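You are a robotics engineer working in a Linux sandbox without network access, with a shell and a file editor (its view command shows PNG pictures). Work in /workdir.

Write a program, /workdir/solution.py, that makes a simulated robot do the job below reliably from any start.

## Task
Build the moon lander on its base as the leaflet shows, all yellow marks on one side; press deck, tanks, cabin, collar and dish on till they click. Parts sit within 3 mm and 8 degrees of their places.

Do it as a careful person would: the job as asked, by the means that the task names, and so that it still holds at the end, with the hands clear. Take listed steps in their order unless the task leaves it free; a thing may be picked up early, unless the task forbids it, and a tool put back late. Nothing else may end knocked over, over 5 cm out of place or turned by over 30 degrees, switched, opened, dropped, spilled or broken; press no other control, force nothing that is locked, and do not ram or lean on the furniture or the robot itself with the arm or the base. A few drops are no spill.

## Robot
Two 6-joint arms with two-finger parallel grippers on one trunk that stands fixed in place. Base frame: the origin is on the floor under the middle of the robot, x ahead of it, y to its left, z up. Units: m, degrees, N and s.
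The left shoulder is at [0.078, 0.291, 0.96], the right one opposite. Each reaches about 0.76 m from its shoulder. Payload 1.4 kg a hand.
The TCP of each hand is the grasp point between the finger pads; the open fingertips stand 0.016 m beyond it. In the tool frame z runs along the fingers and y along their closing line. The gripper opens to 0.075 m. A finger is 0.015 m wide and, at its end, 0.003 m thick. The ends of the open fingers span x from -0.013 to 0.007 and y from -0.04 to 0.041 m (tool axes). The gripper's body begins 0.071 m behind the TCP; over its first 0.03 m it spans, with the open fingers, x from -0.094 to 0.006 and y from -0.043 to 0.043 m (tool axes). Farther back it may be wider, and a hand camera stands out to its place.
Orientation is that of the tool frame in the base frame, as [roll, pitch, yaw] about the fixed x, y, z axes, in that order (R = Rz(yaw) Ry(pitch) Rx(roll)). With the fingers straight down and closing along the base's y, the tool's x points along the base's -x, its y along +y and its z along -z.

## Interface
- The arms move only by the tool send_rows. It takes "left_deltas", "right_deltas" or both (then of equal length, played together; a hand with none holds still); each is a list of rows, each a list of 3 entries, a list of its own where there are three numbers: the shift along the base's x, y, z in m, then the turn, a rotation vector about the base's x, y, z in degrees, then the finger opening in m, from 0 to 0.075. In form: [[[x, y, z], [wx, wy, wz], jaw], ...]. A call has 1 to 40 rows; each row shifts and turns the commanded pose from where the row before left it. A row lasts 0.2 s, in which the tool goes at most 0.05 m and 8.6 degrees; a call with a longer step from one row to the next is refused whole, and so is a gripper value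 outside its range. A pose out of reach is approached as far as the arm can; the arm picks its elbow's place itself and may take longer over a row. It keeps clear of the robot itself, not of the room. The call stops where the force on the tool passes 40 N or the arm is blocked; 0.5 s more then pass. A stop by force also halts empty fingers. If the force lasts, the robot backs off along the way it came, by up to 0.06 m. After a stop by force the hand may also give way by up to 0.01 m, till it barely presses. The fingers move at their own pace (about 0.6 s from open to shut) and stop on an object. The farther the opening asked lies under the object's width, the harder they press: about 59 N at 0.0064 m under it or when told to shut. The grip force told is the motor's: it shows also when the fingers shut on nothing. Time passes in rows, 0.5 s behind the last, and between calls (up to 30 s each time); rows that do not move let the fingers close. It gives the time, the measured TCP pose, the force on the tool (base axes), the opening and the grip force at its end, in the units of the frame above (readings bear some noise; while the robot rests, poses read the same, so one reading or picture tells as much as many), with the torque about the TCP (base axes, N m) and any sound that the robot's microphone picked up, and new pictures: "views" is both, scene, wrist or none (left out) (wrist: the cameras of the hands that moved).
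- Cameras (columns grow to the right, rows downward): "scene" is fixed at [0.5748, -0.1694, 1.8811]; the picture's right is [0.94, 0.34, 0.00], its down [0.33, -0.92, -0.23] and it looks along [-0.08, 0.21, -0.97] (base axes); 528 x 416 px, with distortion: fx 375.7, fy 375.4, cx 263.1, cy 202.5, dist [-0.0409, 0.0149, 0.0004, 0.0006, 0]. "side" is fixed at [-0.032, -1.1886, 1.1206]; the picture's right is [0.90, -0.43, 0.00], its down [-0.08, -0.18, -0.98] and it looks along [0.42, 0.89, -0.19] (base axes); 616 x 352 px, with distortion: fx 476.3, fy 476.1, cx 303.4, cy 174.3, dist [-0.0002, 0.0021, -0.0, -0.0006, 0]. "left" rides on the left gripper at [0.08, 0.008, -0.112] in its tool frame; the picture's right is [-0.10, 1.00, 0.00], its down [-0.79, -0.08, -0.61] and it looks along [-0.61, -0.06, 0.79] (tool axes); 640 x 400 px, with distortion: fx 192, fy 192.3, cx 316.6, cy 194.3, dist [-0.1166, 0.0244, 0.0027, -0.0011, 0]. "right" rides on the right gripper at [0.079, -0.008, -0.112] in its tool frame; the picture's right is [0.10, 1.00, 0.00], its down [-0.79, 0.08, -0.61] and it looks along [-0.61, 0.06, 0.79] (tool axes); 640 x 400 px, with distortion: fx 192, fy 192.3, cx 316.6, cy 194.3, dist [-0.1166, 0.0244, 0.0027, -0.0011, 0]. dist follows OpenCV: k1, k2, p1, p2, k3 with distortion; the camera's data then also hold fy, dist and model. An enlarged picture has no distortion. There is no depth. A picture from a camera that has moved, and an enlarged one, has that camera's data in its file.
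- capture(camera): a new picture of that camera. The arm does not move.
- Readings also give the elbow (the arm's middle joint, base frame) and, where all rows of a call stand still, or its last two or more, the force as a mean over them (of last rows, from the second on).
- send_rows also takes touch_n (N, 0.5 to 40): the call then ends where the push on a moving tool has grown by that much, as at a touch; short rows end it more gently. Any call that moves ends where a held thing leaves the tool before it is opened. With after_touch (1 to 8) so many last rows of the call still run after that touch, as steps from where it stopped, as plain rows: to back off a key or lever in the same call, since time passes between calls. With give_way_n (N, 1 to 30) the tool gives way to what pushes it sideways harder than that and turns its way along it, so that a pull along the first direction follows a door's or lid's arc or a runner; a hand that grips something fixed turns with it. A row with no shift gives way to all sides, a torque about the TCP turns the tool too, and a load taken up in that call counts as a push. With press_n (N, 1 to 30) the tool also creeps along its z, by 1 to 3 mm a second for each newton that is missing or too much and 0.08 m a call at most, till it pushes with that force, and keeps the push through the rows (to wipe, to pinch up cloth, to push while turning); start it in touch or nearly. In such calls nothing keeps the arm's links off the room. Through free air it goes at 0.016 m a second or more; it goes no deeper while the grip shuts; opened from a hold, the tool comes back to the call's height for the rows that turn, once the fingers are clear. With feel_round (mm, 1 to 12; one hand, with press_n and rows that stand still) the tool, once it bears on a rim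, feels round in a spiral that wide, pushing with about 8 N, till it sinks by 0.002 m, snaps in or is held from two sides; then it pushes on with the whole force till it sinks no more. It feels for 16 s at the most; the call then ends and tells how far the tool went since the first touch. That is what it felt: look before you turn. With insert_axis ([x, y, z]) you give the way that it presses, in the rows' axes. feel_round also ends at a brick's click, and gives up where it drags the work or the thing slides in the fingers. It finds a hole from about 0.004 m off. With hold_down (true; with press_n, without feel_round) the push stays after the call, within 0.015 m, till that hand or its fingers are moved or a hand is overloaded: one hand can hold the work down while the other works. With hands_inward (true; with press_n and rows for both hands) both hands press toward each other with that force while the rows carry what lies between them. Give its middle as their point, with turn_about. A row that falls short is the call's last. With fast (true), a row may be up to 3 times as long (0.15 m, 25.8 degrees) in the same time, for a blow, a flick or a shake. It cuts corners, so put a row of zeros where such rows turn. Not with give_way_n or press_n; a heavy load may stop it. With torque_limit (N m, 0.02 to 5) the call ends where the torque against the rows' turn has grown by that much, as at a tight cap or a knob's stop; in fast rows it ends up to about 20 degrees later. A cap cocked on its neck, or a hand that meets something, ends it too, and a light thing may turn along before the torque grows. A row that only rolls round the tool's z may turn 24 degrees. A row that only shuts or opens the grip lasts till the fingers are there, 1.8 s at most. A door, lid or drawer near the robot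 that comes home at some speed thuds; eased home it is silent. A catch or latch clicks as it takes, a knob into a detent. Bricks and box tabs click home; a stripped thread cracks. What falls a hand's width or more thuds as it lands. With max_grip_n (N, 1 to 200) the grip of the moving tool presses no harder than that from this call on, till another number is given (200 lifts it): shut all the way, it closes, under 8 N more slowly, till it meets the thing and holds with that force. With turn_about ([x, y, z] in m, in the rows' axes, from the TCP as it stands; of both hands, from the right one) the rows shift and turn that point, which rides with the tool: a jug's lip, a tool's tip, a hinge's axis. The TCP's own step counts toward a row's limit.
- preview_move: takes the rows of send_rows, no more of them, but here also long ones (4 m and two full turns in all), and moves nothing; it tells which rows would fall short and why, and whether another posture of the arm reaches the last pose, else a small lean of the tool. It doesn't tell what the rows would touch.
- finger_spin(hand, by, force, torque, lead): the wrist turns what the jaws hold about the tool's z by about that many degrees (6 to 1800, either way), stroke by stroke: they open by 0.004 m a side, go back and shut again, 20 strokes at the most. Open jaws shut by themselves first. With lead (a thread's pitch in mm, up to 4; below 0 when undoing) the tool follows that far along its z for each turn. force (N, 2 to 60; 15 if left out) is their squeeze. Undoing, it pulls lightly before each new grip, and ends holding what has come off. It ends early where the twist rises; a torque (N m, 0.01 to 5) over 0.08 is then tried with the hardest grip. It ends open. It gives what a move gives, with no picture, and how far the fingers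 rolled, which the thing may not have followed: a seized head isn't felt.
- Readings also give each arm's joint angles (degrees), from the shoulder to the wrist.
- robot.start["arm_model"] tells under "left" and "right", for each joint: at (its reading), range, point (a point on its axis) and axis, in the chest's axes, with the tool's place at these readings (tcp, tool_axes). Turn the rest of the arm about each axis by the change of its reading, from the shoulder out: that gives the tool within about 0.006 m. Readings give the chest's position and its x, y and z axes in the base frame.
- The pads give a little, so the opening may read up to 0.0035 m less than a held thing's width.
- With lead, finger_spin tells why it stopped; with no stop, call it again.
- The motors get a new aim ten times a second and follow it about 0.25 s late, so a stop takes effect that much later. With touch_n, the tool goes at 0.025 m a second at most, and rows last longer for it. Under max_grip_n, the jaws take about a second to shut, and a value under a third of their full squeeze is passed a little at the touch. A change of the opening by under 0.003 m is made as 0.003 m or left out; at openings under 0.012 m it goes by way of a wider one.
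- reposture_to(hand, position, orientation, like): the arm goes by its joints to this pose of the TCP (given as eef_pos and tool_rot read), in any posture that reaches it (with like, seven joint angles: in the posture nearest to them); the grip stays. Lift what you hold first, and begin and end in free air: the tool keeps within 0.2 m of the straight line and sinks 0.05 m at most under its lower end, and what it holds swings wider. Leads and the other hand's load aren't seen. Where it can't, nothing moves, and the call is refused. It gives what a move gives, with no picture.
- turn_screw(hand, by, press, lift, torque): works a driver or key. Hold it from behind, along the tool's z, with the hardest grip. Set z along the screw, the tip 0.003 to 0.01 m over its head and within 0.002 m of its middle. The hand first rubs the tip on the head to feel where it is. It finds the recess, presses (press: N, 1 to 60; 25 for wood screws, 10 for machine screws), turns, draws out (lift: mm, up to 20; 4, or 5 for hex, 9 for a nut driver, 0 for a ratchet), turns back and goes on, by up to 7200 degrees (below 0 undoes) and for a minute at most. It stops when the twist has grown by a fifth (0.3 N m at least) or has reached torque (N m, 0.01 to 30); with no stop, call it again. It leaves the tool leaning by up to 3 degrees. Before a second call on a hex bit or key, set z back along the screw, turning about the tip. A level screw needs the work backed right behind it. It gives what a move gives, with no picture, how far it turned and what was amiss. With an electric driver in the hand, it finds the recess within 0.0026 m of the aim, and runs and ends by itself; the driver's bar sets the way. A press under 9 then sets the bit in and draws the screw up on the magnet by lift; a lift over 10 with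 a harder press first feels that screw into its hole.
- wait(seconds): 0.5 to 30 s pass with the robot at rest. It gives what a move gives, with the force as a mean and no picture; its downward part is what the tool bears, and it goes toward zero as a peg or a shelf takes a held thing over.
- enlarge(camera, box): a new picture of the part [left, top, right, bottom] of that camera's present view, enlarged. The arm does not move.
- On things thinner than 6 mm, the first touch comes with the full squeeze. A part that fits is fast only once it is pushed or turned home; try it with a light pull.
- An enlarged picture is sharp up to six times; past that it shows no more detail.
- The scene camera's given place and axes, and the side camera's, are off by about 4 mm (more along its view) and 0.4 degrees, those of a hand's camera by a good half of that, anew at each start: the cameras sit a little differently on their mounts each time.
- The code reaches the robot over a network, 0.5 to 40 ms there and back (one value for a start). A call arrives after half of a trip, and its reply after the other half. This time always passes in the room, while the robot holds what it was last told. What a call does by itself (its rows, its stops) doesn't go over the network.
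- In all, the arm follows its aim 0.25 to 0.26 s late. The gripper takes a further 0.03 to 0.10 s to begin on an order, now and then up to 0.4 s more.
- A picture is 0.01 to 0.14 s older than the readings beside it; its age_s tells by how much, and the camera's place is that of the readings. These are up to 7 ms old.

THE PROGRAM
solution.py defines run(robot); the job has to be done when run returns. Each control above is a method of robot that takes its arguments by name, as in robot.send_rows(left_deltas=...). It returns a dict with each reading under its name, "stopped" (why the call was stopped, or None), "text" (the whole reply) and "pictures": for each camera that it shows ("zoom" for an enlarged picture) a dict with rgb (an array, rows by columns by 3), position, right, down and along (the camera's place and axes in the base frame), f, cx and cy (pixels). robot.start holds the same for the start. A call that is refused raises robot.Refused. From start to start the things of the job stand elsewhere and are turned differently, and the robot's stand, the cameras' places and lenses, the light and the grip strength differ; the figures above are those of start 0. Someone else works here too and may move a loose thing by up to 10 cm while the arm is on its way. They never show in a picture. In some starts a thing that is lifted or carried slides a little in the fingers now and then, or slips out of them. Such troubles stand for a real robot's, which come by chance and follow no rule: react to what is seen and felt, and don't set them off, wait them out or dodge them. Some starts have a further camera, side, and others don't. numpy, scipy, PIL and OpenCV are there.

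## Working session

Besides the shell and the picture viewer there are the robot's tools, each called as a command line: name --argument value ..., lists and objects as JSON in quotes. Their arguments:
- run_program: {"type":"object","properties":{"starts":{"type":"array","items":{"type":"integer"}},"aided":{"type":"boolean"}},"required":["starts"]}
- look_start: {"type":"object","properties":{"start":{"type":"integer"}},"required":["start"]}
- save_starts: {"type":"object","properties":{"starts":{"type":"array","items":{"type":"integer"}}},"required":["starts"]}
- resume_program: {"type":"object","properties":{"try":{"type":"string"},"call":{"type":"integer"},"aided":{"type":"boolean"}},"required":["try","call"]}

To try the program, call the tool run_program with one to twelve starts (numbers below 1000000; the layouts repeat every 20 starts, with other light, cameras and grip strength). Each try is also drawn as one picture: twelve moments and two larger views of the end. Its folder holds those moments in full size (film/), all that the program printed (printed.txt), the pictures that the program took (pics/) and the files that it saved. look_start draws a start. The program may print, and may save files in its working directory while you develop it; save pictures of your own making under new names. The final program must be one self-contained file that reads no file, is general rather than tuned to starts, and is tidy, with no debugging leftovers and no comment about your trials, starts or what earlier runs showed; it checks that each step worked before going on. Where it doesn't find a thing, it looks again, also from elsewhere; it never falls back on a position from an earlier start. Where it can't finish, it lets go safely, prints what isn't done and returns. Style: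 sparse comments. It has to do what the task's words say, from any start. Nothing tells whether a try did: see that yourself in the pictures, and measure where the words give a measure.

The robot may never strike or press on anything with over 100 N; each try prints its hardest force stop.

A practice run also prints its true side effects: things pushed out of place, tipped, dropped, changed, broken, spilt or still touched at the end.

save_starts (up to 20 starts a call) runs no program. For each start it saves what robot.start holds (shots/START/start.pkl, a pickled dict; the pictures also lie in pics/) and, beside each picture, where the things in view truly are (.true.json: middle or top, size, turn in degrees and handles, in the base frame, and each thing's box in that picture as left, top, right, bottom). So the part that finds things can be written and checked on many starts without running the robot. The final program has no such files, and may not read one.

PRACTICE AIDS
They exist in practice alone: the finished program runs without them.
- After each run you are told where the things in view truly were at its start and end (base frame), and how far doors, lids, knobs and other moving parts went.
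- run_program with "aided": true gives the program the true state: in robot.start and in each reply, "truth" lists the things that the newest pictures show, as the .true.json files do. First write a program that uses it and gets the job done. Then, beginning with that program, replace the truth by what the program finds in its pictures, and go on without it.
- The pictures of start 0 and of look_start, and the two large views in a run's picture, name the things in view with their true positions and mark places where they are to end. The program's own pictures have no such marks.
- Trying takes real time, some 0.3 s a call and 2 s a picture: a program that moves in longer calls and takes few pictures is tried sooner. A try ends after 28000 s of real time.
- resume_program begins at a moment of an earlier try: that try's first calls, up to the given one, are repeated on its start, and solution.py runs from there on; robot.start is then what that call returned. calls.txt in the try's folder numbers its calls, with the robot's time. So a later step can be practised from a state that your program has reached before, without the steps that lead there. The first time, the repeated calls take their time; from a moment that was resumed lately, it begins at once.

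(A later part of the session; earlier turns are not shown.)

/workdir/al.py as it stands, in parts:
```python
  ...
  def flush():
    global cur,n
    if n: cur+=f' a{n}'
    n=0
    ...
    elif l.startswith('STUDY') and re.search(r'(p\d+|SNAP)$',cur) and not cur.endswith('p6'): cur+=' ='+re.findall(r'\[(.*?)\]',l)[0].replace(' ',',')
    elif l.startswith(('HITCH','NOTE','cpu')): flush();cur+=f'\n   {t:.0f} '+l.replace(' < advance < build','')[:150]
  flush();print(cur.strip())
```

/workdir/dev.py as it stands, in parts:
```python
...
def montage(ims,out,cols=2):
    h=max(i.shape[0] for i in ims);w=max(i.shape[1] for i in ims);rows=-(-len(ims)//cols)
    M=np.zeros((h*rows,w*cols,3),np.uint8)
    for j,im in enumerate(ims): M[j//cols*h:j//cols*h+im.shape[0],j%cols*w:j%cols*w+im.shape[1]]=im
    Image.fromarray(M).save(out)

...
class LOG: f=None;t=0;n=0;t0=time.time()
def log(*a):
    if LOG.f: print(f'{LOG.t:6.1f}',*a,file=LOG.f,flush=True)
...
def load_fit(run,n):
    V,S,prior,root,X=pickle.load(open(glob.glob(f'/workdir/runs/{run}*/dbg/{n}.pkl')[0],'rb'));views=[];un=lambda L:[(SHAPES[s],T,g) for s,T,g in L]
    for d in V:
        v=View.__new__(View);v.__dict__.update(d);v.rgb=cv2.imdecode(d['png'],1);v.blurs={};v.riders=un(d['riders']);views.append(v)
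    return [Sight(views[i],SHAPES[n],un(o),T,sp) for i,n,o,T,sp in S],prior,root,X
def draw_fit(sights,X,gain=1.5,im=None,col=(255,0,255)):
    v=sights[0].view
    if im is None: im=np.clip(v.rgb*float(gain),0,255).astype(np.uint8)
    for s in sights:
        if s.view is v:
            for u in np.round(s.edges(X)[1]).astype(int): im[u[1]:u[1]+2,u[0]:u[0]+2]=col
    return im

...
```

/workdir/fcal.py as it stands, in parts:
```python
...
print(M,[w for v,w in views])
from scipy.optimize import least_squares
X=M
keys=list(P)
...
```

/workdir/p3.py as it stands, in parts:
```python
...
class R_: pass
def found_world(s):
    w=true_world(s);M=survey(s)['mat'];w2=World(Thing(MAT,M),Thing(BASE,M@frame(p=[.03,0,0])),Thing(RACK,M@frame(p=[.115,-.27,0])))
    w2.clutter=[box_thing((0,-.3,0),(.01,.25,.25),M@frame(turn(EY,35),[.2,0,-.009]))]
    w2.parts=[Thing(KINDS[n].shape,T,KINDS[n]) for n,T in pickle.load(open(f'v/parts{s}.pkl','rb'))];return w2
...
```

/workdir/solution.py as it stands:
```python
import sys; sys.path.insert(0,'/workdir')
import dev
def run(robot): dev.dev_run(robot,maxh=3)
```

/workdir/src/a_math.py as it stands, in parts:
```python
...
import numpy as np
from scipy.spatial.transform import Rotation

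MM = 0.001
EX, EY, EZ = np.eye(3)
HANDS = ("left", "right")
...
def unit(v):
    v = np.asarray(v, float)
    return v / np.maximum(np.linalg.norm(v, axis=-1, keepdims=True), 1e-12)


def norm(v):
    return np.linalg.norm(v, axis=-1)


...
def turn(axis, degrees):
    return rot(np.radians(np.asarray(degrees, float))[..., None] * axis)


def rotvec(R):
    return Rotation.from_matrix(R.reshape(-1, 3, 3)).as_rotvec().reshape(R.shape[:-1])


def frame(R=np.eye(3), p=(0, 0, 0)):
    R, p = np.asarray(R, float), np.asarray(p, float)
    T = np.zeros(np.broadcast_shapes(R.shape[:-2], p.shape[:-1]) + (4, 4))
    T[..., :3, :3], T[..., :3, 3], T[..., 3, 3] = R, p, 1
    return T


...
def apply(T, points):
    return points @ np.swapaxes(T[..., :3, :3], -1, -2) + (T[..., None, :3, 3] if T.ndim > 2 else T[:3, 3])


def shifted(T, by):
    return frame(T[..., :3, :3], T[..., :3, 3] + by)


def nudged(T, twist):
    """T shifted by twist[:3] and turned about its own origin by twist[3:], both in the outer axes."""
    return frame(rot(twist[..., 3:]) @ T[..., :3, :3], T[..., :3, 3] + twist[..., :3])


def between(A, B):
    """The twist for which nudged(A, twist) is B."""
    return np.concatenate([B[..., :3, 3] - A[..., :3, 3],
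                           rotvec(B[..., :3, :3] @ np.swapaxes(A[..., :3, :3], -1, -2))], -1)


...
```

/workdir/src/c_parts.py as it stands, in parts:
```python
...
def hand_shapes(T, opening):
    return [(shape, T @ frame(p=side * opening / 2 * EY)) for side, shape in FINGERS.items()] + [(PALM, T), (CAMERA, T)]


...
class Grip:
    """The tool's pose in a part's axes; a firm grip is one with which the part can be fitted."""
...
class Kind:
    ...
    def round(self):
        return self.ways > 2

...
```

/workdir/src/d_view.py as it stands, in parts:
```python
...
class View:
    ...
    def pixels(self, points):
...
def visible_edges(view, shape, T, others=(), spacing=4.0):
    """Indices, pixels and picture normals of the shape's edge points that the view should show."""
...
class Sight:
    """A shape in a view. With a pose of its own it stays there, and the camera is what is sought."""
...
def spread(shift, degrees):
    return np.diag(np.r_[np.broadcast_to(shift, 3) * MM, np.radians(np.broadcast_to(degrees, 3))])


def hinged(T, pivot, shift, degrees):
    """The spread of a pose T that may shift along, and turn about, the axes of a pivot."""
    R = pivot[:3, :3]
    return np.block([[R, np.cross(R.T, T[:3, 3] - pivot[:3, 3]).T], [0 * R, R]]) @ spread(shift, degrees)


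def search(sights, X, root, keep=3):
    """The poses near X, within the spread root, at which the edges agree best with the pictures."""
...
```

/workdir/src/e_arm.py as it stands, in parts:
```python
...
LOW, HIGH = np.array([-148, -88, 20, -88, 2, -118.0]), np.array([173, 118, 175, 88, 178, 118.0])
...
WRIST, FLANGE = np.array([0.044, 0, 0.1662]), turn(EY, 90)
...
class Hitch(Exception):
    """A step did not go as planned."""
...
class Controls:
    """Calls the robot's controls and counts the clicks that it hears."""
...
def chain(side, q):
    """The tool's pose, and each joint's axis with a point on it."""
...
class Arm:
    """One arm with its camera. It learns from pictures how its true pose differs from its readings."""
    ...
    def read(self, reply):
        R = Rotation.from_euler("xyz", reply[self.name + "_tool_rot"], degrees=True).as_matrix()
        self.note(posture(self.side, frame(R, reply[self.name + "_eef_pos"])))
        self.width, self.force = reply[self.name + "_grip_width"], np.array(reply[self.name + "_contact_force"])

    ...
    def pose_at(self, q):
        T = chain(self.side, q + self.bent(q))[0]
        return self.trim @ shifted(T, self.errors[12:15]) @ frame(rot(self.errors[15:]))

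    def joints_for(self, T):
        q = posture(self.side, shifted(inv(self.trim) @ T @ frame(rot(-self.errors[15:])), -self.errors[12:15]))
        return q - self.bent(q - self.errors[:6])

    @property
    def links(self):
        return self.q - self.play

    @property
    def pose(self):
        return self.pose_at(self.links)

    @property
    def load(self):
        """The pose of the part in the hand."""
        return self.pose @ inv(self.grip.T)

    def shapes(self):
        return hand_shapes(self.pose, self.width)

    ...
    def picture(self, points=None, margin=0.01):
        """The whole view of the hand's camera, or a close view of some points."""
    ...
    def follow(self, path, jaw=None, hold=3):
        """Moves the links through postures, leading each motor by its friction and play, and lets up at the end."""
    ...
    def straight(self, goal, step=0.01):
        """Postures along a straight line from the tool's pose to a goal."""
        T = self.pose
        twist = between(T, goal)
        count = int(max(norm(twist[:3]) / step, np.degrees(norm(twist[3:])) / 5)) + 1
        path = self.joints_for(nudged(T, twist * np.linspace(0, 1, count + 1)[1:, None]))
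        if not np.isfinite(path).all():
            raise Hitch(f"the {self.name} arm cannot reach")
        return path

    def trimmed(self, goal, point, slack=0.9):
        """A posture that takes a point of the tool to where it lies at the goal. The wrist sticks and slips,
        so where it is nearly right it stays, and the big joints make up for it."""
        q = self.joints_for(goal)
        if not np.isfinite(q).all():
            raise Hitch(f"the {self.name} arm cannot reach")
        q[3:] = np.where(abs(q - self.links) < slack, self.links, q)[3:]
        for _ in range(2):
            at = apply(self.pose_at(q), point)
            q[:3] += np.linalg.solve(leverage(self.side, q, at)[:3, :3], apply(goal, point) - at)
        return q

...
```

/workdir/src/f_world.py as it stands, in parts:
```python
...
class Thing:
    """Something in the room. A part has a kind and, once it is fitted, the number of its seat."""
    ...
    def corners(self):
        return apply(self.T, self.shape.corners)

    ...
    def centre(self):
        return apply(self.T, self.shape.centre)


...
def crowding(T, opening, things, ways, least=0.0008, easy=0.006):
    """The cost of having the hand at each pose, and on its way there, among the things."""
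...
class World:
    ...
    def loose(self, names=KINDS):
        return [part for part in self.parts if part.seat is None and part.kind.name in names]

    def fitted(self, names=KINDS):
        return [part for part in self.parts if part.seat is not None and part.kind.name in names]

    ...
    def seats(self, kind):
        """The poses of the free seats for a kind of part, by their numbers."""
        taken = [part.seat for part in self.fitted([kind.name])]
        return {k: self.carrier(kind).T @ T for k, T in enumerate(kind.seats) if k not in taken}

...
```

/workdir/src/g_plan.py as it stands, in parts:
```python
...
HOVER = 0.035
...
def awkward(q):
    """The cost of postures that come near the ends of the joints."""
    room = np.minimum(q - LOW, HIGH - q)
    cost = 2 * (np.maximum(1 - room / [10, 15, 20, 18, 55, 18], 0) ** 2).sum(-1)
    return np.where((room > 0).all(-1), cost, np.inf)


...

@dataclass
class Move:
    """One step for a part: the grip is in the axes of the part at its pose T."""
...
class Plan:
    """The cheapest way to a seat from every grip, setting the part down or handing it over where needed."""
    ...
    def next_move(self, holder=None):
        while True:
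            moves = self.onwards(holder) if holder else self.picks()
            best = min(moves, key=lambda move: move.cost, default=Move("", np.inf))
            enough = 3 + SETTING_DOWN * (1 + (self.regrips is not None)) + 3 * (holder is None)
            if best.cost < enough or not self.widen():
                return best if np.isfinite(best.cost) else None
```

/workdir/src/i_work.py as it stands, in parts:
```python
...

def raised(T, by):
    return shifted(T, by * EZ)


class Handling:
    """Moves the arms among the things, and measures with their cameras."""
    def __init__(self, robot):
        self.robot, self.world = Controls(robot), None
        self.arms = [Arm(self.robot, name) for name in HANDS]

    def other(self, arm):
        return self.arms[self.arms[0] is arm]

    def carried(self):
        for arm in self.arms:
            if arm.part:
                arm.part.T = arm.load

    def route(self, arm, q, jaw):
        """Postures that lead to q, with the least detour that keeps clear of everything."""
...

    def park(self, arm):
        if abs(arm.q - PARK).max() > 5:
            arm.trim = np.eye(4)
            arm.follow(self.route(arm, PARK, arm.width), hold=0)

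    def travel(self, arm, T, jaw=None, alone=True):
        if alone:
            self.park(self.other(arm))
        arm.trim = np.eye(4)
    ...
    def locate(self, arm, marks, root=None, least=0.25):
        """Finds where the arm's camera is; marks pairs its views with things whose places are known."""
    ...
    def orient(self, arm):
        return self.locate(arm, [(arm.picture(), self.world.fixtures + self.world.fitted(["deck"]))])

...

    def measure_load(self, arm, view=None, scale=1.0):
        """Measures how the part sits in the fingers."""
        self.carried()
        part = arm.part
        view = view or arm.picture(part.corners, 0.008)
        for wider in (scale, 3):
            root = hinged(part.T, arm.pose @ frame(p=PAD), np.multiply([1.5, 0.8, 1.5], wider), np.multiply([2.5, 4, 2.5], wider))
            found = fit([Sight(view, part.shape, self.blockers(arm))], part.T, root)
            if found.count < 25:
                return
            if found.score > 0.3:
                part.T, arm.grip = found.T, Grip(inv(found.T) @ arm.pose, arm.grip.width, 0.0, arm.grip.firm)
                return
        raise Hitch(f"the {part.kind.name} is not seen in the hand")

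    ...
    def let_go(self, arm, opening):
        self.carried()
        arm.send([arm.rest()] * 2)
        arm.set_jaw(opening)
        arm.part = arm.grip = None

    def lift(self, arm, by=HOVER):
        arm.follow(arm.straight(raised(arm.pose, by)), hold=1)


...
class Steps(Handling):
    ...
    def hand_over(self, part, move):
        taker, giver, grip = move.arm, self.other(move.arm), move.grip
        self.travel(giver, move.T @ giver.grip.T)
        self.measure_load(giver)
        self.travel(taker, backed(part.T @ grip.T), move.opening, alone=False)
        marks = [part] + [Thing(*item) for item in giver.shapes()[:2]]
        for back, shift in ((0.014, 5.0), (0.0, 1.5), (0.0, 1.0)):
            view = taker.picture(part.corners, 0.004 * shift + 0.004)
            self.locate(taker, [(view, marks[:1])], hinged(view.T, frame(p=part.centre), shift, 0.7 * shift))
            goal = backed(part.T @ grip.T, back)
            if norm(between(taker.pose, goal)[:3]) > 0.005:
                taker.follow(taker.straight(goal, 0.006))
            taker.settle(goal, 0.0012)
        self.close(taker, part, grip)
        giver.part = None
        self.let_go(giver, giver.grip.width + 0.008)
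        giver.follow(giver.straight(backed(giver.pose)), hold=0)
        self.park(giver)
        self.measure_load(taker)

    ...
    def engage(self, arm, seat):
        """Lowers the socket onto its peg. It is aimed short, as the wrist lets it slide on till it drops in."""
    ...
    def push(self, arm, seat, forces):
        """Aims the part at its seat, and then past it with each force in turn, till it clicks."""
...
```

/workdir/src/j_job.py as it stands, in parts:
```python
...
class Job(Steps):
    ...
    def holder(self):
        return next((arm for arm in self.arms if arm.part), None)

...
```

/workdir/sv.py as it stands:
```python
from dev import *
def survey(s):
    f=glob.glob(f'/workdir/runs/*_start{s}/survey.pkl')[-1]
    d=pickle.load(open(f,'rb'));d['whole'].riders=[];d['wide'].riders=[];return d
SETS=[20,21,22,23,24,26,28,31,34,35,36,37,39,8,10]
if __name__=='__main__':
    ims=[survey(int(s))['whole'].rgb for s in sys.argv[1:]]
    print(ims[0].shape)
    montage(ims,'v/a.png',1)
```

```bash
cd /workdir; cp -r src src_015; python - <<'E'
import re
def sub(f,a,b,n=1):
    s=open(f).read(); assert s.count(a)>=1,(f,a); open(f,'w').write(s.replace(a,b,n))
sub('src/a_math.py','from scipy.spatial.transform import Rotation','from scipy.optimize import least_squares\nfrom scipy.spatial.transform import Rotation')
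sub('src/e_arm.py','''        path = self.joints_for(nudged(T, twist * np.linspace(0, 1, count + 1)[1:, None]))
        if not np.isfinite(path).all():
            raise Hitch(f"the {self.name} arm cannot reach")
        return path
''','''        return np.array([self.nearest(nudged(T, twist * share)) for share in np.linspace(0, 1, count + 1)[1:]])
''')
sub('src/e_arm.py','''        q = self.joints_for(goal)
        if not np.isfinite(q).all():
            raise Hitch(f"the {self.name} arm cannot reach")
        q[3:] =''','''        q = self.nearest(goal)
        q[3:] =''')
sub('src/e_arm.py','''    @property
    def links(self):''','''    def nearest(self, T):
        """The posture for a pose; at the end of its reach the tool leans a little to get there."""
        q, low, high = self.joints_for(T), LOW + [2, 2, 6, 2, 2, 2], HIGH - 2
        if ((low < q) & (q < high)).all():
            return q
        found = least_squares(lambda q: between(self.pose_at(q), T) / np.diag(spread(1, 1.5)),
                              np.where(np.isfinite(q), q, self.q).clip(low, high), bounds=(low, high))
        if norm(found.fun) > 8:
            raise Hitch(f"the {self.name} arm cannot reach")
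        return found.x

    @property
    def links(self):''')
sub('src/g_plan.py','[10, 15, 20, 18, 55, 18]','[10, 15, 32, 18, 55, 18]')
sub('src/g_plan.py','''@dataclass
class Move:''','''def forearm(side, q):
    points = chain(side, q)[2]
    return np.concatenate([np.linspace(points[..., 2, :], points[..., 3, :], 4, axis=-2), points[..., 4:5, :]], -2)


def vantage(arm, holder, seat, world):
    """The pose from which the free arm sees best what the holder cannot: how far from its camera the part is."""
    part, T = holder.part, raised(seat, holder.part.kind.peg + 0.003)
    hand, hovering = (hand_shapes(U @ holder.grip.T, holder.width) for U in (T, raised(T, HOVER)))
    bearing, slope, aside, distance = np.array(list(itertools.product(
        range(-120, 121, 12), (8, 18, 30, 45), (-30, 0, 30), (0.24, 0.3, 0.38)))).T
    R = turn(EZ, bearing + aside) @ turn(EY, slope + 12) @ FLANGE
    eyes = T[:3, 3] - distance[:, None] * (turn(EZ, bearing) @ turn(EY, slope) @ EX)
    poses = frame(R, eyes - R @ arm.mount[:3, 3])
    q = arm.joints_for(poses)
    cost = awkward(q) + abs(aside) / 150 + (eyes[:, 2] < world.mat.T[2, 3] + 0.11) * np.float64(99)
    live = np.flatnonzero(cost < 3)
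    ours = np.concatenate([forearm(arm.side, q[live]), poses[live, None, :3, 3], eyes[live, None]], 1)
    cost[live] += 99 * (norm(ours[:, :, None] - forearm(holder.side, holder.q)).min((1, 2)) < 0.15)
    things = world.things(part) + [Thing(*item) for item in hand + hovering] + [Thing(part.shape, T)]
    cost[live] += crowding(poses[live], np.full(len(live), arm.width), things, np.zeros((1, len(live), 3)), 0.025, 0.05)
    sight = unit(T[:3, 3] - apply(T @ holder.grip.T, holder.mount[:3, 3]))
    blockers = [(shape, U, MM) for shape, U in hand] + [(t.shape, t.T, 0) for t in [world.base] + world.fitted()]
    lens, best = copy.copy(arm.lens), (-np.inf, None)
    for k in np.argsort(cost)[:min(120, np.sum(cost < 3))]:
        lens.T = poses[k] @ arm.mount
        index, uv, normal = visible_edges(lens, part.shape, T, blockers, 0.7)
        points = part.shape.points[index]
        shown = np.sum((lens.pixels(apply(T, points) + MM * sight) - uv) * normal, 1) ** 2 @ np.exp(-norm(points) / 0.04)
        best = max(best, (np.log(shown + 1e-6) - cost[k], k), key=lambda pair: pair[0])
    log("  vantage", round(best[0], 1), np.sum(cost < 3), best[1] is not None and (bearing[best[1]], slope[best[1]], aside[best[1]], distance[best[1]], round(cost[best[1]], 1), np.round(q[best[1]])))  #DEV
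    return poses[best[1]] if best[0] > -2 else None


@dataclass
class Move:''')
sub('src/i_work.py','''def raised(T, by):
    return shifted(T, by * EZ)


''','')
sub('src/a_math.py','''def nudged(T, twist):''','''def raised(T, by):
    return shifted(T, by * EZ)


def nudged(T, twist):''')
E
cat > w1.py <<'E'
from sv import *
from p3 import found_world,R_
import dev
np.set_printoptions(legacy='1.25')
def sim(s):
    w=found_world(s);r=R_();r.start=pickle.load(open(f'shots/{s%20}/start.pkl','rb'));arms=[Arm(r,h) for h in HANDS];print(s,w.base.T[:2,3].round(2))
    for step in STEPS:
        for part in sorted(w.loose(step),key=lambda p:-p.centre[2]):
            P=Plan(w,arms,part,[]);best=None
            for a in arms:
                v=P.value[a]+P.costs;k=v.argmin()
                if np.isfinite(v[k]) and (best is None or v[k]<best[0]): best=v[k],a,part.kind.grips[k]
            _,a,g=best;a.grip=g;a.part=part;a.width=g.width;m=P.next_move(a);o=arms[arms[0] is a];o.width=.03
            if m.verb=='fit':
                a.q=a.joints_for(m.T@g.T);t=time.process_time();print(part.kind.name[:6],a.name[0],end=' ');vantage(o,a,m.T,w)
            S=w.seats(part.kind);seat=m.seat if m.seat is not None else list(S)[0];part.T=S[seat];part.seat=seat;a.part=None
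LOG.f=sys.stdout
for s in eval(sys.argv[1]): t=time.process_time();sim(s);print(time.process_time()-t)
E
python w1.py "[28,22]" | sed -E 's/ +/ /g; s/0.0 vantage//; s/array//; s/\.0?,/,/g'
```

```text
28 [ 0.45 -0. ]
bell l  4.6 113 (84, 8, -30, 0.24, 0.2, ([ 9, 23, 128, -34, 48, -19.]))
rover l  3.1 72 (84, 18, -30, 0.3, 0.2, ([ 6, 8, 141, -19, 50, -29.]))
deck l  5.2 127 (72, 8, -30, 0.24, 0.2, ([ 13, 16, 140, -44, 63, -11.]))
leg l  4.3 136 (48, 18, 30, 0.24, 0.2, ([ 42, -3, 144, -15, 59, -20.]))
leg r  4.0 136 (-48, 18, -30, 0.24, 0.3, ([ 23, 3, 135, -2, 45, -36.]))
leg r  4.3 135 (-48, 18, -30, 0.24, 0.2, ([ 43, -2, 143, -15, 61, -19.]))
leg l  4.0 136 (48, 18, 30, 0.24, 0.3, ([ 21, 2, 135, -1, 44, -37.]))
orange l  3.5 154 (24, 18, 30, 0.24, 0.2, ([ 54, 8, 134, -22, 90, 0.]))
orange r  3.6 155 (-24, 18, -30, 0.24, 0.2, ([ 55, 9, 132, -21, 91, 1.]))
white l  3.0 105 (84, 8, -30, 0.24, 0.2, ([ 10, 16, 138, -37, 49, -18.]))
white r  3.0 131 (-72, 8, 30, 0.24, 0.2, ([ 13, 22, 130, -39, 63, -11.]))
cabin l  4.6 132 (24, 18, 30, 0.24, 0.3, ([ 50, -3, 137, -14, 86, -2.]))
wing l  4.6 139 (24, 18, 30, 0.24, 0.2, ([ 54, 3, 129, -12, 90, 0.]))
wing r  4.6 139 (-24, 18, -30, 0.24, 0.2, ([ 55, 4, 127, -12, 91, 1.]))
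collar r  3.7 157 (-48, 18, -30, 0.24, 0.2, ([ 33, -8, 130, 8, 52, -27.]))
dish l  4.0 156 (48, 18, 30, 0.24, 0.2, ([ 31, -10, 128, 13, 51, -28.]))
7.597721618
22 [0.6 0.04]
bell l  4.3 116 (72, 8, -30, 0.24, 0.2, ([ 15, 40, 97, -25, 64, -10.]))
rover l  3.3 65 (84, 18, -30, 0.3, 0.2, ([ 10, 34, 101, -6, 53, -26.]))
deck l  5.0 85 (72, 18, -30, 0.24, 0.3, ([ 17, 41, 82, -0, 68, -13.]))
leg l  4.4 138 (36, 8, 30, 0.24, 0.2, ([ 38, 24, 122, -34, 64, -10.]))
leg r  4.4 146 (-36, 8, 30, 0.24, 0.2, ([ 28, 17, 133, -39, 111, 8.]))
leg l  3.4 123 (72, 8, -30, 0.24, 0.2, ([ 18, 48, 80, -17, 67, -9.]))
leg r  3.6 136 (-72, 18, 30, 0.24, 0.2, ([ 10, 47, 70, 7, 63, -17.]))
orange l  3.5 147 (24, 8, 30, 0.24, 0.2, ([ 43, 31, 112, -33, 79, -4.]))
white l  3.0 98 (84, 8, -30, 0.24, 0.2, ([ 13, 40, 94, -19, 52, -17.]))
white l  3.3 72 (84, 8, -30, 0.24, 0.2, ([ 11, 58, 61, -3, 50, -18.]))
orange r  3.1 164 (-24, 8, -30, 0.24, 0.2, ([ 32, 22, 127, -37, 70, -8.]))
cabin l  4.1 112 (36, 8, -30, 0.24, 0.3, ([ 32, 23, 116, -27, 114, 10.]))
wing l  4.4 57 (84, 18, -30, 0.24, 0.5, ([ 10, 48, 59, 22, 53, -26.]))
wing r  4.5 121 (-72, 30, 30, 0.24, 0.2, ([ 6, 44, 55, 40, 64, -26.]))
collar l  3.1 111 (60, 8, -30, 0.24, 0.2, ([ 19, 25, 103, -18, 80, -4.]))
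dish l  3.4 118 (48, 8, 30, 0.24, 0.4, ([ 24, 19, 105, -2, 40, -26.]))
5.2119025489999995
```

```bash
cd /workdir; diff -r src_015 src | grep -c '^[<>]'; grep -n "def vantage\|def nearest\|def raised" src/*.py
```

```text
65
src/a_math.py:64:def raised(T, by):
src/e_arm.py:138:    def nearest(self, T):
src/g_plan.py:84:def vantage(arm, holder, seat, world):
```

```bash
cd /workdir; cat > ed.py <<'E'
def sub(f,a,b,n=1):
    f='/workdir/'+f;s=open(f).read(); assert s.count(a)==1 or n!=1 and s.count(a),(f,s.count(a),a); open(f,'w').write(s.replace(a,b))
def func(f,name,new):
    """replace def/method `name` (up to the next def/class/decorator at the same or lower indent)"""
    import re
    f='/workdir/'+f;s=open(f).read();ms=list(re.finditer(rf'^( *)def {name}\(',s,re.M));assert len(ms)==1,(name,len(ms));m=ms[0];k=len(m[1])
    e=re.compile(rf'\n+(?= {{0,{k}}}[^ \n)])').search(s,m.end());end=e.start() if e else len(s.rstrip('\n'))
    open(f,'w').write(s[:m.start()]+new.strip('\n')+s[end:])
E
python - <<'E'
from ed import *
W='src/i_work.py'
sub(W,'self.robot, self.world = Controls(robot), None','self.robot, self.world, self.watcher = Controls(robot), None, None')
func(W,'park','''
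    def park(self, arm):
        if self.watcher is arm:
            self.watcher = None
        if abs(arm.q - PARK).max() > 5:
            arm.trim = np.eye(4)
            arm.follow(self.route(arm, PARK, arm.width), hold=0)
''')
func(W,'measure_load','''
    def measure_load(self, arm, sights=None):
        """Measures how the part sits in the fingers."""
        self.carried()
        part = arm.part
        sights = sights or [Sight(arm.picture(part.corners, 0.008), part.shape, self.blockers(arm))]
        for wider in (1, 3):
            root = wider * hinged(part.T, arm.pose @ frame(p=PAD), [1.5, 0.8, 1.5], [2.5, 4, 2.5])
            found = fit(sights, part.T, root)
            if found.count < 25:
                return
            if found.score > 0.3:
                part.T, arm.grip = found.T, Grip(inv(found.T) @ arm.pose, arm.grip.width, 0.0, arm.grip.firm)
                return
        raise Hitch(f"the {part.kind.name} is not seen in the hand")
''')
sub(W,'''        marks = [part] + [Thing(*item) for item in giver.shapes()[:2]]
''','')
sub(W,'[(view, marks[:1])]','[(view, [part])]')
func(W,'study','''
    def post_watcher(self, holder, seat):
        """Has the free arm look on from the side."""
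        arm = self.other(holder)
        T = vantage(arm, holder, seat, self.world)
        if T is not None:
            with contextlib.suppress(Hitch):
                self.travel(arm, T, alone=False)
                self.orient(arm)
                self.watcher = arm

    def watch(self, worker, part, seat):
        """Close views of a part and its seat from both arms, each camera placed by what carries the seat."""
        self.carried()
        carrier, sights = self.world.carrier(part.kind), []
        socket = apply(part.T, part.shape.corners[norm(part.shape.corners[:, :2]) < 0.07])
        below = [self.world.carrier(carrier.kind)] if carrier.kind and carrier.kind.round else []
        for arm in filter(None, (worker, self.watcher)):
            view = arm.picture(np.vstack([socket, seat[:3, 3]]), 0.016 if arm is worker else 0.03)
            marks = [(view, [carrier] + below)] + ([] if carrier.kind else [(arm.picture(), self.world.fixtures)])
            with contextlib.suppress(*[Hitch] * (arm is not worker)):
                self.locate(arm, marks)
                sights.append(Sight(view, part.shape, self.blockers(arm, part)))
        return sights

    def study(self, arm, seat):
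        """The pose of the part in the hand, in the axes of its seat."""
        self.measure_load(arm, self.watch(arm, arm.part, seat))
        found = inv(seat) @ arm.load
        log("  STUDY", np.round(found[:3, 3] / MM, 2), np.round(np.degrees(rotvec(found[:3, :3])), 1), "F", arm.force, "grip", np.round(arm.grip.T[:3, 3] / MM, 1))  #DEV
        return found
''')
func(W,'fit','''
    def drive_home(self, arm, seat):
        kind, clicks = arm.part.kind, self.robot.clicks
        if self.engage(arm, seat)[2, 3] > 0.014:
            arm.follow(arm.straight(raised(seat, 0.004) @ arm.grip.T, 0.004))
            self.study(arm, seat)
        for attempt in range(3):
            if self.robot.clicks == clicks:
                self.push(arm, seat, (13, 19, 25, 31) if kind.clicks else (4 + 4 * attempt,))
            height = self.study(arm, seat)[2, 3]
            if self.robot.clicks > clicks if kind.clicks else height < 0.0013:
                return
        raise Hitch(f"the {kind.name} does not go home")

    def fit(self, part, move):
        arm, kind, seat, clicks = move.arm, part.kind, move.T, self.robot.clicks
        self.travel(arm, raised(seat, kind.peg + 0.025) @ arm.grip.T)
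        self.orient(arm)
        self.post_watcher(arm, seat)
        try:
            self.drive_home(arm, seat)
        except Hitch:
            if not (kind.clicks and self.robot.clicks > clicks):
                raise
        self.let_go(arm, move.opening)
        part.T, part.seat = seat, move.seat
        self.lift(arm)
        found = fit(self.watch(arm, part, seat), seat, spread(2, 3))
        log("  CHECK", round(found.score, 2), found.count, np.round(between(seat, found.T)[:3] / MM, 1), np.round(np.degrees(between(seat, found.T)[3:])))  #DEV
        self.park(self.other(arm))
''')
sub('src/j_job.py','''        for arm in self.arms:
            if arm.part and arm.width''','''        if self.watcher:
            self.park(self.watcher)
        for arm in self.arms:
            if arm.part and arm.width''')
sub('dev.py','''def draw_fit(sights,X,gain=1.5,im=None,col=(255,0,255)):
    v=sights[0].view''','''def draw_fit(sights,X,gain=1.5,im=None,col=(255,0,255),which=0):
    v=sights[which].view''')
sub('al.py',"    elif l.startswith(('HITCH'","    elif l.startswith('CHECK'): flush();cur+=' C'+l[5:].replace(' ',',')\n    elif l.startswith(('HITCH'")
E
cat > sf.py <<'E'
# sf.py run cols scale n[+m] ...   draws logged fits; suffix r = raw, w = second (watcher) view
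from dev import *
run,cols,scale=sys.argv[1],int(sys.argv[2]),float(sys.argv[3]);ims=[]
for a in sys.argv[4:]:
    im=None
    for n,col in zip(a.split('+'),((255,0,255),(255,255,0),(0,255,0))):
        S,prior,root,X=load_fit(run,n.rstrip('rw'));k=-('w' in n);im=draw_fit(S,X,im=im,col=col,which=k) if 'r' not in n else np.clip(S[k].view.rgb*1.5,0,255).astype(np.uint8)
    cv2.putText(im,a,(4,18),0,.6,(255,255,255),2);ims.append(cv2.resize(im,None,fx=scale,fy=scale,interpolation=cv2.INTER_AREA))
montage(ims,'v/a.png',cols)
E
python -c "import dev"; sed -n '/def post_watcher/,/def align/p' src/i_work.py | head -50; df -h /workdir | tail -1; du -sh runs
```

```text
    def post_watcher(self, holder, seat):
        """Has the free arm look on from the side."""
        arm = self.other(holder)
        T = vantage(arm, holder, seat, self.world)
        if T is not None:
            with contextlib.suppress(Hitch):
                self.travel(arm, T, alone=False)
                self.orient(arm)
                self.watcher = arm

    def watch(self, worker, part, seat):
        """Close views of a part and its seat from both arms, each camera placed by what carries the seat."""
        self.carried()
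        carrier, sights = self.world.carrier(part.kind), []
        socket = apply(part.T, part.shape.corners[norm(part.shape.corners[:, :2]) < 0.07])
        below = [self.world.carrier(carrier.kind)] if carrier.kind and carrier.kind.round else []
        for arm in filter(None, (worker, self.watcher)):
            view = arm.picture(np.vstack([socket, seat[:3, 3]]), 0.016 if arm is worker else 0.03)
            marks = [(view, [carrier] + below)] + ([] if carrier.kind else [(arm.picture(), self.world.fixtures)])
            with contextlib.suppress(*[Hitch] * (arm is not worker)):
                self.locate(arm, marks)
                sights.append(Sight(view, part.shape, self.blockers(arm, part)))
        return sights

    def study(self, arm, seat):
        """The pose of the part in the hand, in the axes of its seat."""
        self.measure_load(arm, self.watch(arm, arm.part, seat))
        found = inv(seat) @ arm.load
        log("  STUDY", np.round(found[:3, 3] / MM, 2), np.round(np.degrees(rotvec(found[:3, :3])), 1), "F", arm.force, "grip", np.round(arm.grip.T[:3, 3] / MM, 1))  #DEV
        return found

    def align(self, arm, seat, aside):
/dev/vda        252G  3.4G   78G   5% /
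1.8G	runs
```

```bash
cd /workdir; sed -i 's/maxh=3/maxh=4/' solution.py; python -m pyflakes src/i_work.py 2>/dev/null | grep -v "undefined name" | head; free -m | head -2; nproc
```

```text
               total        used        free      shared  buff/cache   available
Mem:            3984         386        3540          13         295        3598
2
```

run_program --starts '[21,22,39,25,27,29,32]'

```text
start 21: the program ran to its end; ended at 1304 s after 1015 calls; force stops 0; side effects: none; picture: runs/016_start21/film.png
truly, at the start (base frame, m): engine bell middle [0.347, 0.05, 0.766], turned 9.0 degrees; landing leg middle [0.555, -0.252, 0.758], turned -144.0 degrees; landing leg middle [0.582, -0.46, 0.754], turned 174.0 degrees; landing leg middle [0.415, -0.346, 0.758], turned 31.0 degrees; landing leg middle [0.353, -0.305, 0.758], turned -69.0 degrees; solar wing middle [0.441, -0.212, 0.756], turned -138.0 degrees; solar wing middle [0.337, -0.225, 0.756], turned -112.0 degrees; moon rover middle [0.348, -0.405, 0.758], turned -57.0 degrees; descent deck middle [0.535, 0.145, 0.774], turned -90.0 degrees; orange lander tank middle [0.491, 0.388, 0.754], turned 39.0 degrees; orange lander tank middle [0.32, 0.207, 0.763], turned -66.0 degrees; white lander tank middle [0.556, 0.266, 0.763], turned -86.0 degrees; white lander tank middle [0.41, 0.213, 0.763], turned -176.0 degrees; crew cabin middle [0.58, 0.376, 0.77], turned -105.0 degrees; docking collar middle [0.48, -0.458, 0.756], turned 68.0 degrees; dish antenna middle [0.52, -0.301, 0.761], turned 4.0 degrees
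truly, at the end (base frame, m): engine bell middle [0.5, -0.05, 0.79], turned -18.0 degrees; landing leg middle [0.551, 0.001, 0.799], turned 46.0 degrees; landing leg middle [0.551, -0.101, 0.799], turned -46.0 degrees; landing leg middle [0.449, -0.101, 0.799], turned -136.0 degrees; landing leg middle [0.449, 0.0, 0.799], turned 135.0 degrees; solar wing middle [0.501, -0.127, 0.86], turned -90.0 degrees; solar wing middle [0.5, 0.027, 0.86], turned 90.0 degrees; moon rover middle [0.423, -0.051, 0.774], turned -91.0 degrees; descent deck middle [0.5, -0.05, 0.833], turned -90.0 degrees; orange lander tank middle [0.5, -0.01, 0.833], turned -54.0 degrees; orange lander tank middle [0.501, -0.09, 0.833], turned -73.0 degrees; white lander tank middle [0.46, -0.05, 0.833], turned -117.0 degrees; white lander tank middle [0.54, -0.05, 0.833], turned -101.0 degrees; crew cabin middle [0.5, -0.05, 0.873], turned -90.0 degrees; docking collar middle [0.5, -0.05, 0.9], turned -141.0 degrees; dish antenna middle [0.5, -0.05, 0.916], turned 12.0 degrees
Trying again: the left arm was stopped

start 22: the program ran to its end; ended at 1128 s after 882 calls; force stops 0; side effects: lander wing1 is still touched; picture: runs/016_start22/film.png
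truly, at the start (base frame, m): engine bell middle [0.422, 0.117, 0.766], turned 92.0 degrees; landing leg middle [0.665, -0.148, 0.783], turned -180.0 degrees; landing leg middle [0.654, -0.206, 0.758], turned -151.0 degrees; landing leg middle [0.602, -0.311, 0.758], turned -84.0 degrees; landing leg middle [0.456, -0.241, 0.758], turned 72.0 degrees; solar wing middle [0.534, -0.095, 0.756], turned -17.0 degrees; solar wing middle [0.429, -0.038, 0.756], turned 87.0 degrees; moon rover middle [0.467, -0.309, 0.758], turned 17.0 degrees; descent deck middle [0.635, 0.245, 0.774], turned -90.0 degrees; orange lander tank middle [0.608, 0.422, 0.763], turned 8.0 degrees; orange lander tank middle [0.515, 0.263, 0.763], turned 1.0 degrees; white lander tank middle [0.414, 0.44, 0.763], turned 107.0 degrees; white lander tank middle [0.411, 0.269, 0.763], turned 100.0 degrees; crew cabin middle [0.469, 0.357, 0.772], turned -155.0 degrees; docking collar middle [0.54, -0.216, 0.759], turned -129.0 degrees; dish antenna middle [0.548, -0.343, 0.761], turned 120.0 degrees
truly, at the end (base frame, m): engine bell middle [0.596, 0.048, 0.79], turned -171.0 degrees; landing leg middle [0.548, -0.005, 0.799], turned -133.0 degrees; landing leg middle [0.649, -0.001, 0.799], turned -43.0 degrees; landing leg middle [0.645, 0.1, 0.799], turned 48.0 degrees; landing leg middle [0.544, 0.096, 0.799], turned 137.0 degrees; solar wing middle [0.534, -0.095, 0.756], turned -17.0 degrees; solar wing middle [0.595, 0.124, 0.861], turned 89.0 degrees; moon rover middle [0.52, 0.045, 0.774], turned 92.0 degrees; descent deck middle [0.596, 0.047, 0.833], turned -88.0 degrees; orange lander tank middle [0.595, 0.087, 0.833], turned -58.0 degrees; orange lander tank middle [0.598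, 0.007, 0.833], turned 53.0 degrees; white lander tank middle [0.636, 0.049, 0.833], turned 112.0 degrees; white lander tank middle [0.556, 0.046, 0.833], turned -168.0 degrees; crew cabin middle [0.596, 0.047, 0.873], turned -88.0 degrees; docking collar middle [0.54, -0.216, 0.759], turned -129.0 degrees; dish antenna middle [0.548, -0.343, 0.761], turned 120.0 degrees
Trying again: the right camera does not show what it should
Trying again: the right camera does not show what it should
Trying again: the right camera does not show what it should
Trying again: the right camera does not show what it should

start 39: the program ran to its end; ended at 1098 s after 886 calls; force stops 0; side effects: none; picture: runs/016_start39/film.png
truly, at the start (base frame, m): engine bell middle [0.365, 0.045, 0.766], turned -90.0 degrees; landing leg middle [0.565, -0.298, 0.783], turned -180.0 degrees; landing leg middle [0.565, -0.346, 0.783], turned -180.0 degrees; landing leg middle [0.565, -0.394, 0.783], turned -180.0 degrees; landing leg middle [0.557, -0.5, 0.754], turned -5.0 degrees; solar wing middle [0.333, -0.282, 0.756], turned -103.0 degrees; solar wing middle [0.47, -0.279, 0.756], turned -73.0 degrees; moon rover middle [0.427, -0.397, 0.758], turned -163.0 degrees; descent deck middle [0.535, 0.095, 0.774], turned -90.0 degrees; orange lander tank middle [0.626, 0.223, 0.763], turned 105.0 degrees; orange lander tank middle [0.289, 0.094, 0.752], turned 89.0 degrees; white lander tank middle [0.317, 0.25, 0.763], turned -169.0 degrees; white lander tank middle [0.406, 0.13, 0.763], turned 13.0 degrees; crew cabin middle [0.39, 0.358, 0.763], turned -140.0 degrees; docking collar middle [0.379, -0.424, 0.759], turned 89.0 degrees; dish antenna middle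 [0.463, -0.474, 0.761], turned 44.0 degrees
truly, at the end (base frame, m): engine bell middle [0.5, -0.1, 0.79], turned 129.0 degrees; landing leg middle [0.551, -0.151, 0.799], turned -45.0 degrees; landing leg middle [0.449, -0.05, 0.799], turned 137.0 degrees; landing leg middle [0.449, -0.151, 0.799], turned -136.0 degrees; landing leg middle [0.551, -0.049, 0.799], turned 46.0 degrees; solar wing middle [0.5, -0.177, 0.86], turned -90.0 degrees; solar wing middle [0.5, -0.023, 0.86], turned 90.0 degrees; moon rover middle [0.423, -0.1, 0.774], turned -90.0 degrees; descent deck middle [0.5, -0.1, 0.833], turned -90.0 degrees; orange lander tank middle [0.5, -0.06, 0.833], turned 39.0 degrees; orange lander tank middle [0.5, -0.14, 0.833], turned -112.0 degrees; white lander tank middle [0.54, -0.1, 0.833], turned 169.0 degrees; white lander tank middle [0.46, -0.1, 0.833], turned -23.0 degrees; crew cabin middle [0.5, -0.1, 0.873], turned -90.0 degrees; docking collar middle [0.5, -0.1, 0.9], turned 70.0 degrees; dish antenna middle [0.553, -0.362, 0.761], turned 13.0 degrees
Trying again: the right arm was stopped
Trying again: the right camera does not show what it should
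Trying again: the left arm was stopped
Trying again: the right arm was stopped

start 25: the program ran to its end; ended at 621 s after 537 calls; force stops 0; side effects: none; picture: runs/016_start25/film.png
truly, at the start (base frame, m): engine bell middle [0.465, 0.095, 0.766], turned -90.0 degrees; landing leg middle [0.482, -0.396, 0.758], turned -22.0 degrees; landing leg middle [0.611, -0.269, 0.758], turned 40.0 degrees; landing leg middle [0.543, -0.229, 0.758], turned -124.0 degrees; landing leg middle [0.625, -0.44, 0.754], turned 0.0 degrees; solar wing middle [0.434, -0.055, 0.756], turned 110.0 degrees; solar wing middle [0.456, -0.206, 0.756], turned -94.0 degrees; moon rover middle [0.457, -0.35, 0.758], turned -55.0 degrees; descent deck middle [0.635, 0.145, 0.774], turned -90.0 degrees; orange lander tank middle [0.672, 0.286, 0.763], turned 121.0 degrees; orange lander tank middle [0.542, 0.199, 0.763], turned 47.0 degrees; white lander tank middle [0.47, 0.447, 0.754], turned -161.0 degrees; white lander tank middle [0.436, 0.151, 0.763], turned 151.0 degrees; crew cabin middle [0.605, 0.389, 0.763], turned -153.0 degrees; docking collar middle [0.597, -0.336, 0.759], turned 125.0 degrees; dish antenna middle [0.58, -0.395, 0.761], turned -90.0 degrees
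truly, at the end (base frame, m): engine bell middle [0.6, -0.05, 0.79], turned -180.0 degrees; landing leg middle [0.549, -0.101, 0.799], turned -134.0 degrees; landing leg middle [0.55, 0.001, 0.799], turned 135.0 degrees; landing leg middle [0.651, 0.0, 0.799], turned 45.0 degrees; landing leg middle [0.625, -0.44, 0.754], turned 0.0 degrees; solar wing middle [0.434, -0.055, 0.756], turned 110.0 degrees; solar wing middle [0.456, -0.206, 0.756], turned -94.0 degrees; moon rover middle [0.523, -0.05, 0.774], turned -90.0 degrees; descent deck middle [0.6, -0.05, 0.833], turned -90.0 degrees; orange lander tank middle [0.672, 0.286, 0.763], turned 121.0 degrees; orange lander tank middle [0.542, 0.199, 0.763], turned 47.0 degrees; white lander tank middle [0.47, 0.447, 0.754], turned -161.0 degrees; white lander tank middle [0.436, 0.151, 0.763], turned 151.0 degrees; crew cabin middle [0.605, 0.389, 0.763], turned -153.0 degrees; docking collar middle [0.597, -0.336, 0.759], turned 125.0 degrees; dish antenna middle [0.58, -0.395, 0.761], turned -90.0 degrees
Trying again: the right arm was stopped
Trying again: no leg can be got at
Trying again: no leg can be got at
Trying again: no leg can be got at

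start 27: the program ran to its end; ended at 471 s after 385 calls; force stops 0; side effects: lander leg3 is still touched; picture: runs/016_start27/film.png
truly, at the start (base frame, m): engine bell middle [0.514, 0.172, 0.766], turned 145.0 degrees; landing leg middle [0.568, -0.359, 0.758], turned -131.0 degrees; landing leg middle [0.665, -0.246, 0.783], turned -180.0 degrees; landing leg middle [0.473, -0.251, 0.758], turned -69.0 degrees; landing leg middle [0.647, -0.345, 0.758], turned 11.0 degrees; solar wing middle [0.501, -0.153, 0.756], turned -179.0 degrees; solar wing middle [0.432, -0.066, 0.756], turned -33.0 degrees; moon rover middle [0.548, -0.221, 0.758], turned 164.0 degrees; descent deck middle [0.656, 0.212, 0.774], turned -12.0 degrees; orange lander tank middle [0.65, 0.443, 0.754], turned -158.0 degrees; orange lander tank middle [0.432, 0.18, 0.763], turned -105.0 degrees; white lander tank middle [0.391, 0.342, 0.753], turned 82.0 degrees; white lander tank middle [0.458, 0.272, 0.763], turned -77.0 degrees; crew cabin middle [0.551, 0.496, 0.763], turned 175.0 degrees; docking collar middle [0.653, -0.295, 0.759], turned 168.0 degrees; dish antenna middle [0.468, -0.377, 0.761], turned -128.0 degrees
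truly, at the end (base frame, m): engine bell middle [0.6, 0.0, 0.79], turned 163.0 degrees; landing leg middle [0.568, -0.359, 0.758], turned -131.0 degrees; landing leg middle [0.549, -0.05, 0.799], turned -136.0 degrees; landing leg middle [0.55, 0.051, 0.799], turned 135.0 degrees; landing leg middle [0.42, 0.0, 1.002], turned 100.0 degrees; solar wing middle [0.501, -0.153, 0.756], turned -179.0 degrees; solar wing middle [0.432, -0.066, 0.756], turned -33.0 degrees; moon rover middle [0.523, 0.0, 0.774], turned 90.0 degrees; descent deck middle [0.6, 0.0, 0.833], turned -90.0 degrees; orange lander tank middle [0.65, 0.443, 0.754], turned -158.0 degrees; orange lander tank middle [0.432, 0.18, 0.763], turned -105.0 degrees; white lander tank middle [0.391, 0.342, 0.753], turned 82.0 degrees; white lander tank middle [0.458, 0.272, 0.763], turned -77.0 degrees; crew cabin middle [0.551, 0.496, 0.763], turned 175.0 degrees; docking collar middle [0.653, -0.294, 0.759], turned 168.0 degrees; dish antenna middle [0.468, -0.377, 0.761], turned -128.0 degrees
Trying again: the leg is not where it was
Trying again: the left camera does not show what it should
Trying again: the left camera does not show what it should
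Trying again: the left camera does not show what it should

start 29: the program ran to its end; ended at 1328 s after 963 calls; force stops 0; side effects: none; picture: runs/016_start29/film.png
truly, at the start (base frame, m): engine bell middle [0.415, 0.095, 0.766], turned -90.0 degrees; landing leg middle [0.599, -0.447, 0.754], turned -100.0 degrees; landing leg middle [0.469, -0.464, 0.754], turned 27.0 degrees; landing leg middle [0.609, -0.238, 0.758], turned -152.0 degrees; landing leg middle [0.615, -0.392, 0.783], turned -180.0 degrees; solar wing middle [0.386, -0.075, 0.756], turned -137.0 degrees; solar wing middle [0.446, -0.214, 0.756], turned -13.0 degrees; moon rover middle [0.396, -0.294, 0.758], turned 39.0 degrees; descent deck middle [0.591, 0.175, 0.774], turned -62.0 degrees; orange lander tank middle [0.536, 0.376, 0.754], turned -156.0 degrees; orange lander tank middle [0.462, 0.159, 0.763], turned -81.0 degrees; white lander tank middle [0.457, 0.414, 0.754], turned 76.0 degrees; white lander tank middle [0.387, 0.219, 0.763], turned 136.0 degrees; crew cabin middle [0.678, 0.317, 0.772], turned -176.0 degrees; docking collar middle [0.507, -0.307, 0.759], turned -104.0 degrees; dish antenna middle [0.414, -0.419, 0.761], turned -24.0 degrees
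truly, at the end (base frame, m): engine bell middle [0.55, -0.05, 0.79], turned -98.0 degrees; landing leg middle [0.499, 0.0, 0.799], turned 136.0 degrees; landing leg middle [0.601, -0.101, 0.799], turned -46.0 degrees; landing leg middle [0.601, 0.001, 0.799], turned 47.0 degrees; landing leg middle [0.5, -0.101, 0.799], turned -135.0 degrees; solar wing middle [0.55, -0.127, 0.86], turned -90.0 degrees; solar wing middle [0.55, 0.027, 0.86], turned 90.0 degrees; moon rover middle [0.474, -0.05, 0.774], turned 89.0 degrees; descent deck middle [0.551, -0.05, 0.833], turned -90.0 degrees; orange lander tank middle [0.55, -0.01, 0.833], turned -179.0 degrees; orange lander tank middle [0.551, -0.09, 0.833], turned -48.0 degrees; white lander tank middle [0.591, -0.05, 0.833], turned 79.0 degrees; white lander tank middle [0.511, -0.05, 0.833], turned -133.0 degrees; crew cabin middle [0.551, -0.05, 0.873], turned -90.0 degrees; docking collar middle [0.551, -0.05, 0.9], turned -116.0 degrees; dish antenna middle [0.551, -0.05, 0.916], turned -14.0 degrees
Trying again: the fingers missed the leg

start 32: the program ran to its end; ended at 1228 s after 972 calls; force stops 0; side effects: none; picture: runs/016_start32/film.png
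truly, at the start (base frame, m): engine bell middle [0.32, 0.079, 0.766], turned 21.0 degrees; landing leg middle [0.565, -0.298, 0.783], turned -180.0 degrees; landing leg middle [0.539, -0.376, 0.758], turned 52.0 degrees; landing leg middle [0.443, -0.374, 0.758], turned 27.0 degrees; landing leg middle [0.565, -0.442, 0.783], turned -180.0 degrees; solar wing middle [0.48, -0.286, 0.756], turned -90.0 degrees; solar wing middle [0.323, -0.242, 0.756], turned 70.0 degrees; moon rover middle [0.35, -0.389, 0.758], turned 134.0 degrees; descent deck middle [0.535, 0.095, 0.774], turned -90.0 degrees; orange lander tank middle [0.626, 0.221, 0.763], turned 168.0 degrees; orange lander tank middle [0.327, 0.148, 0.763], turned -171.0 degrees; white lander tank middle [0.464, 0.374, 0.754], turned 150.0 degrees; white lander tank middle [0.424, 0.082, 0.763], turned 135.0 degrees; crew cabin middle [0.505, 0.276, 0.772], turned 103.0 degrees; docking collar middle [0.371, -0.493, 0.759], turned -164.0 degrees; dish antenna middle [0.499, -0.472, 0.761], turned -152.0 degrees
truly, at the end (base frame, m): engine bell middle [0.5, -0.1, 0.79], turned -43.0 degrees; landing leg middle [0.45, -0.15, 0.799], turned -135.0 degrees; landing leg middle [0.551, -0.049, 0.799], turned 46.0 degrees; landing leg middle [0.551, -0.151, 0.799], turned -47.0 degrees; landing leg middle [0.449, -0.05, 0.799], turned 138.0 degrees; solar wing middle [0.5, -0.023, 0.86], turned 90.0 degrees; solar wing middle [0.5, -0.177, 0.86], turned -90.0 degrees; moon rover middle [0.424, -0.1, 0.774], turned 90.0 degrees; descent deck middle [0.501, -0.1, 0.833], turned -90.0 degrees; orange lander tank middle [0.501, -0.06, 0.833], turned 101.0 degrees; orange lander tank middle [0.5, -0.14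, 0.833], turned -90.0 degrees; white lander tank middle [0.461, -0.1, 0.833], turned 75.0 degrees; white lander tank middle [0.541, -0.1, 0.833], turned 117.0 degrees; crew cabin middle [0.501, -0.1, 0.873], turned -90.0 degrees; docking collar middle [0.501, -0.1, 0.9], turned -54.0 degrees; dish antenna middle [0.501, -0.1, 0.916], turned -139.0 degrees
Trying again: the right arm was stopped
Trying again: the right arm was stopped
```

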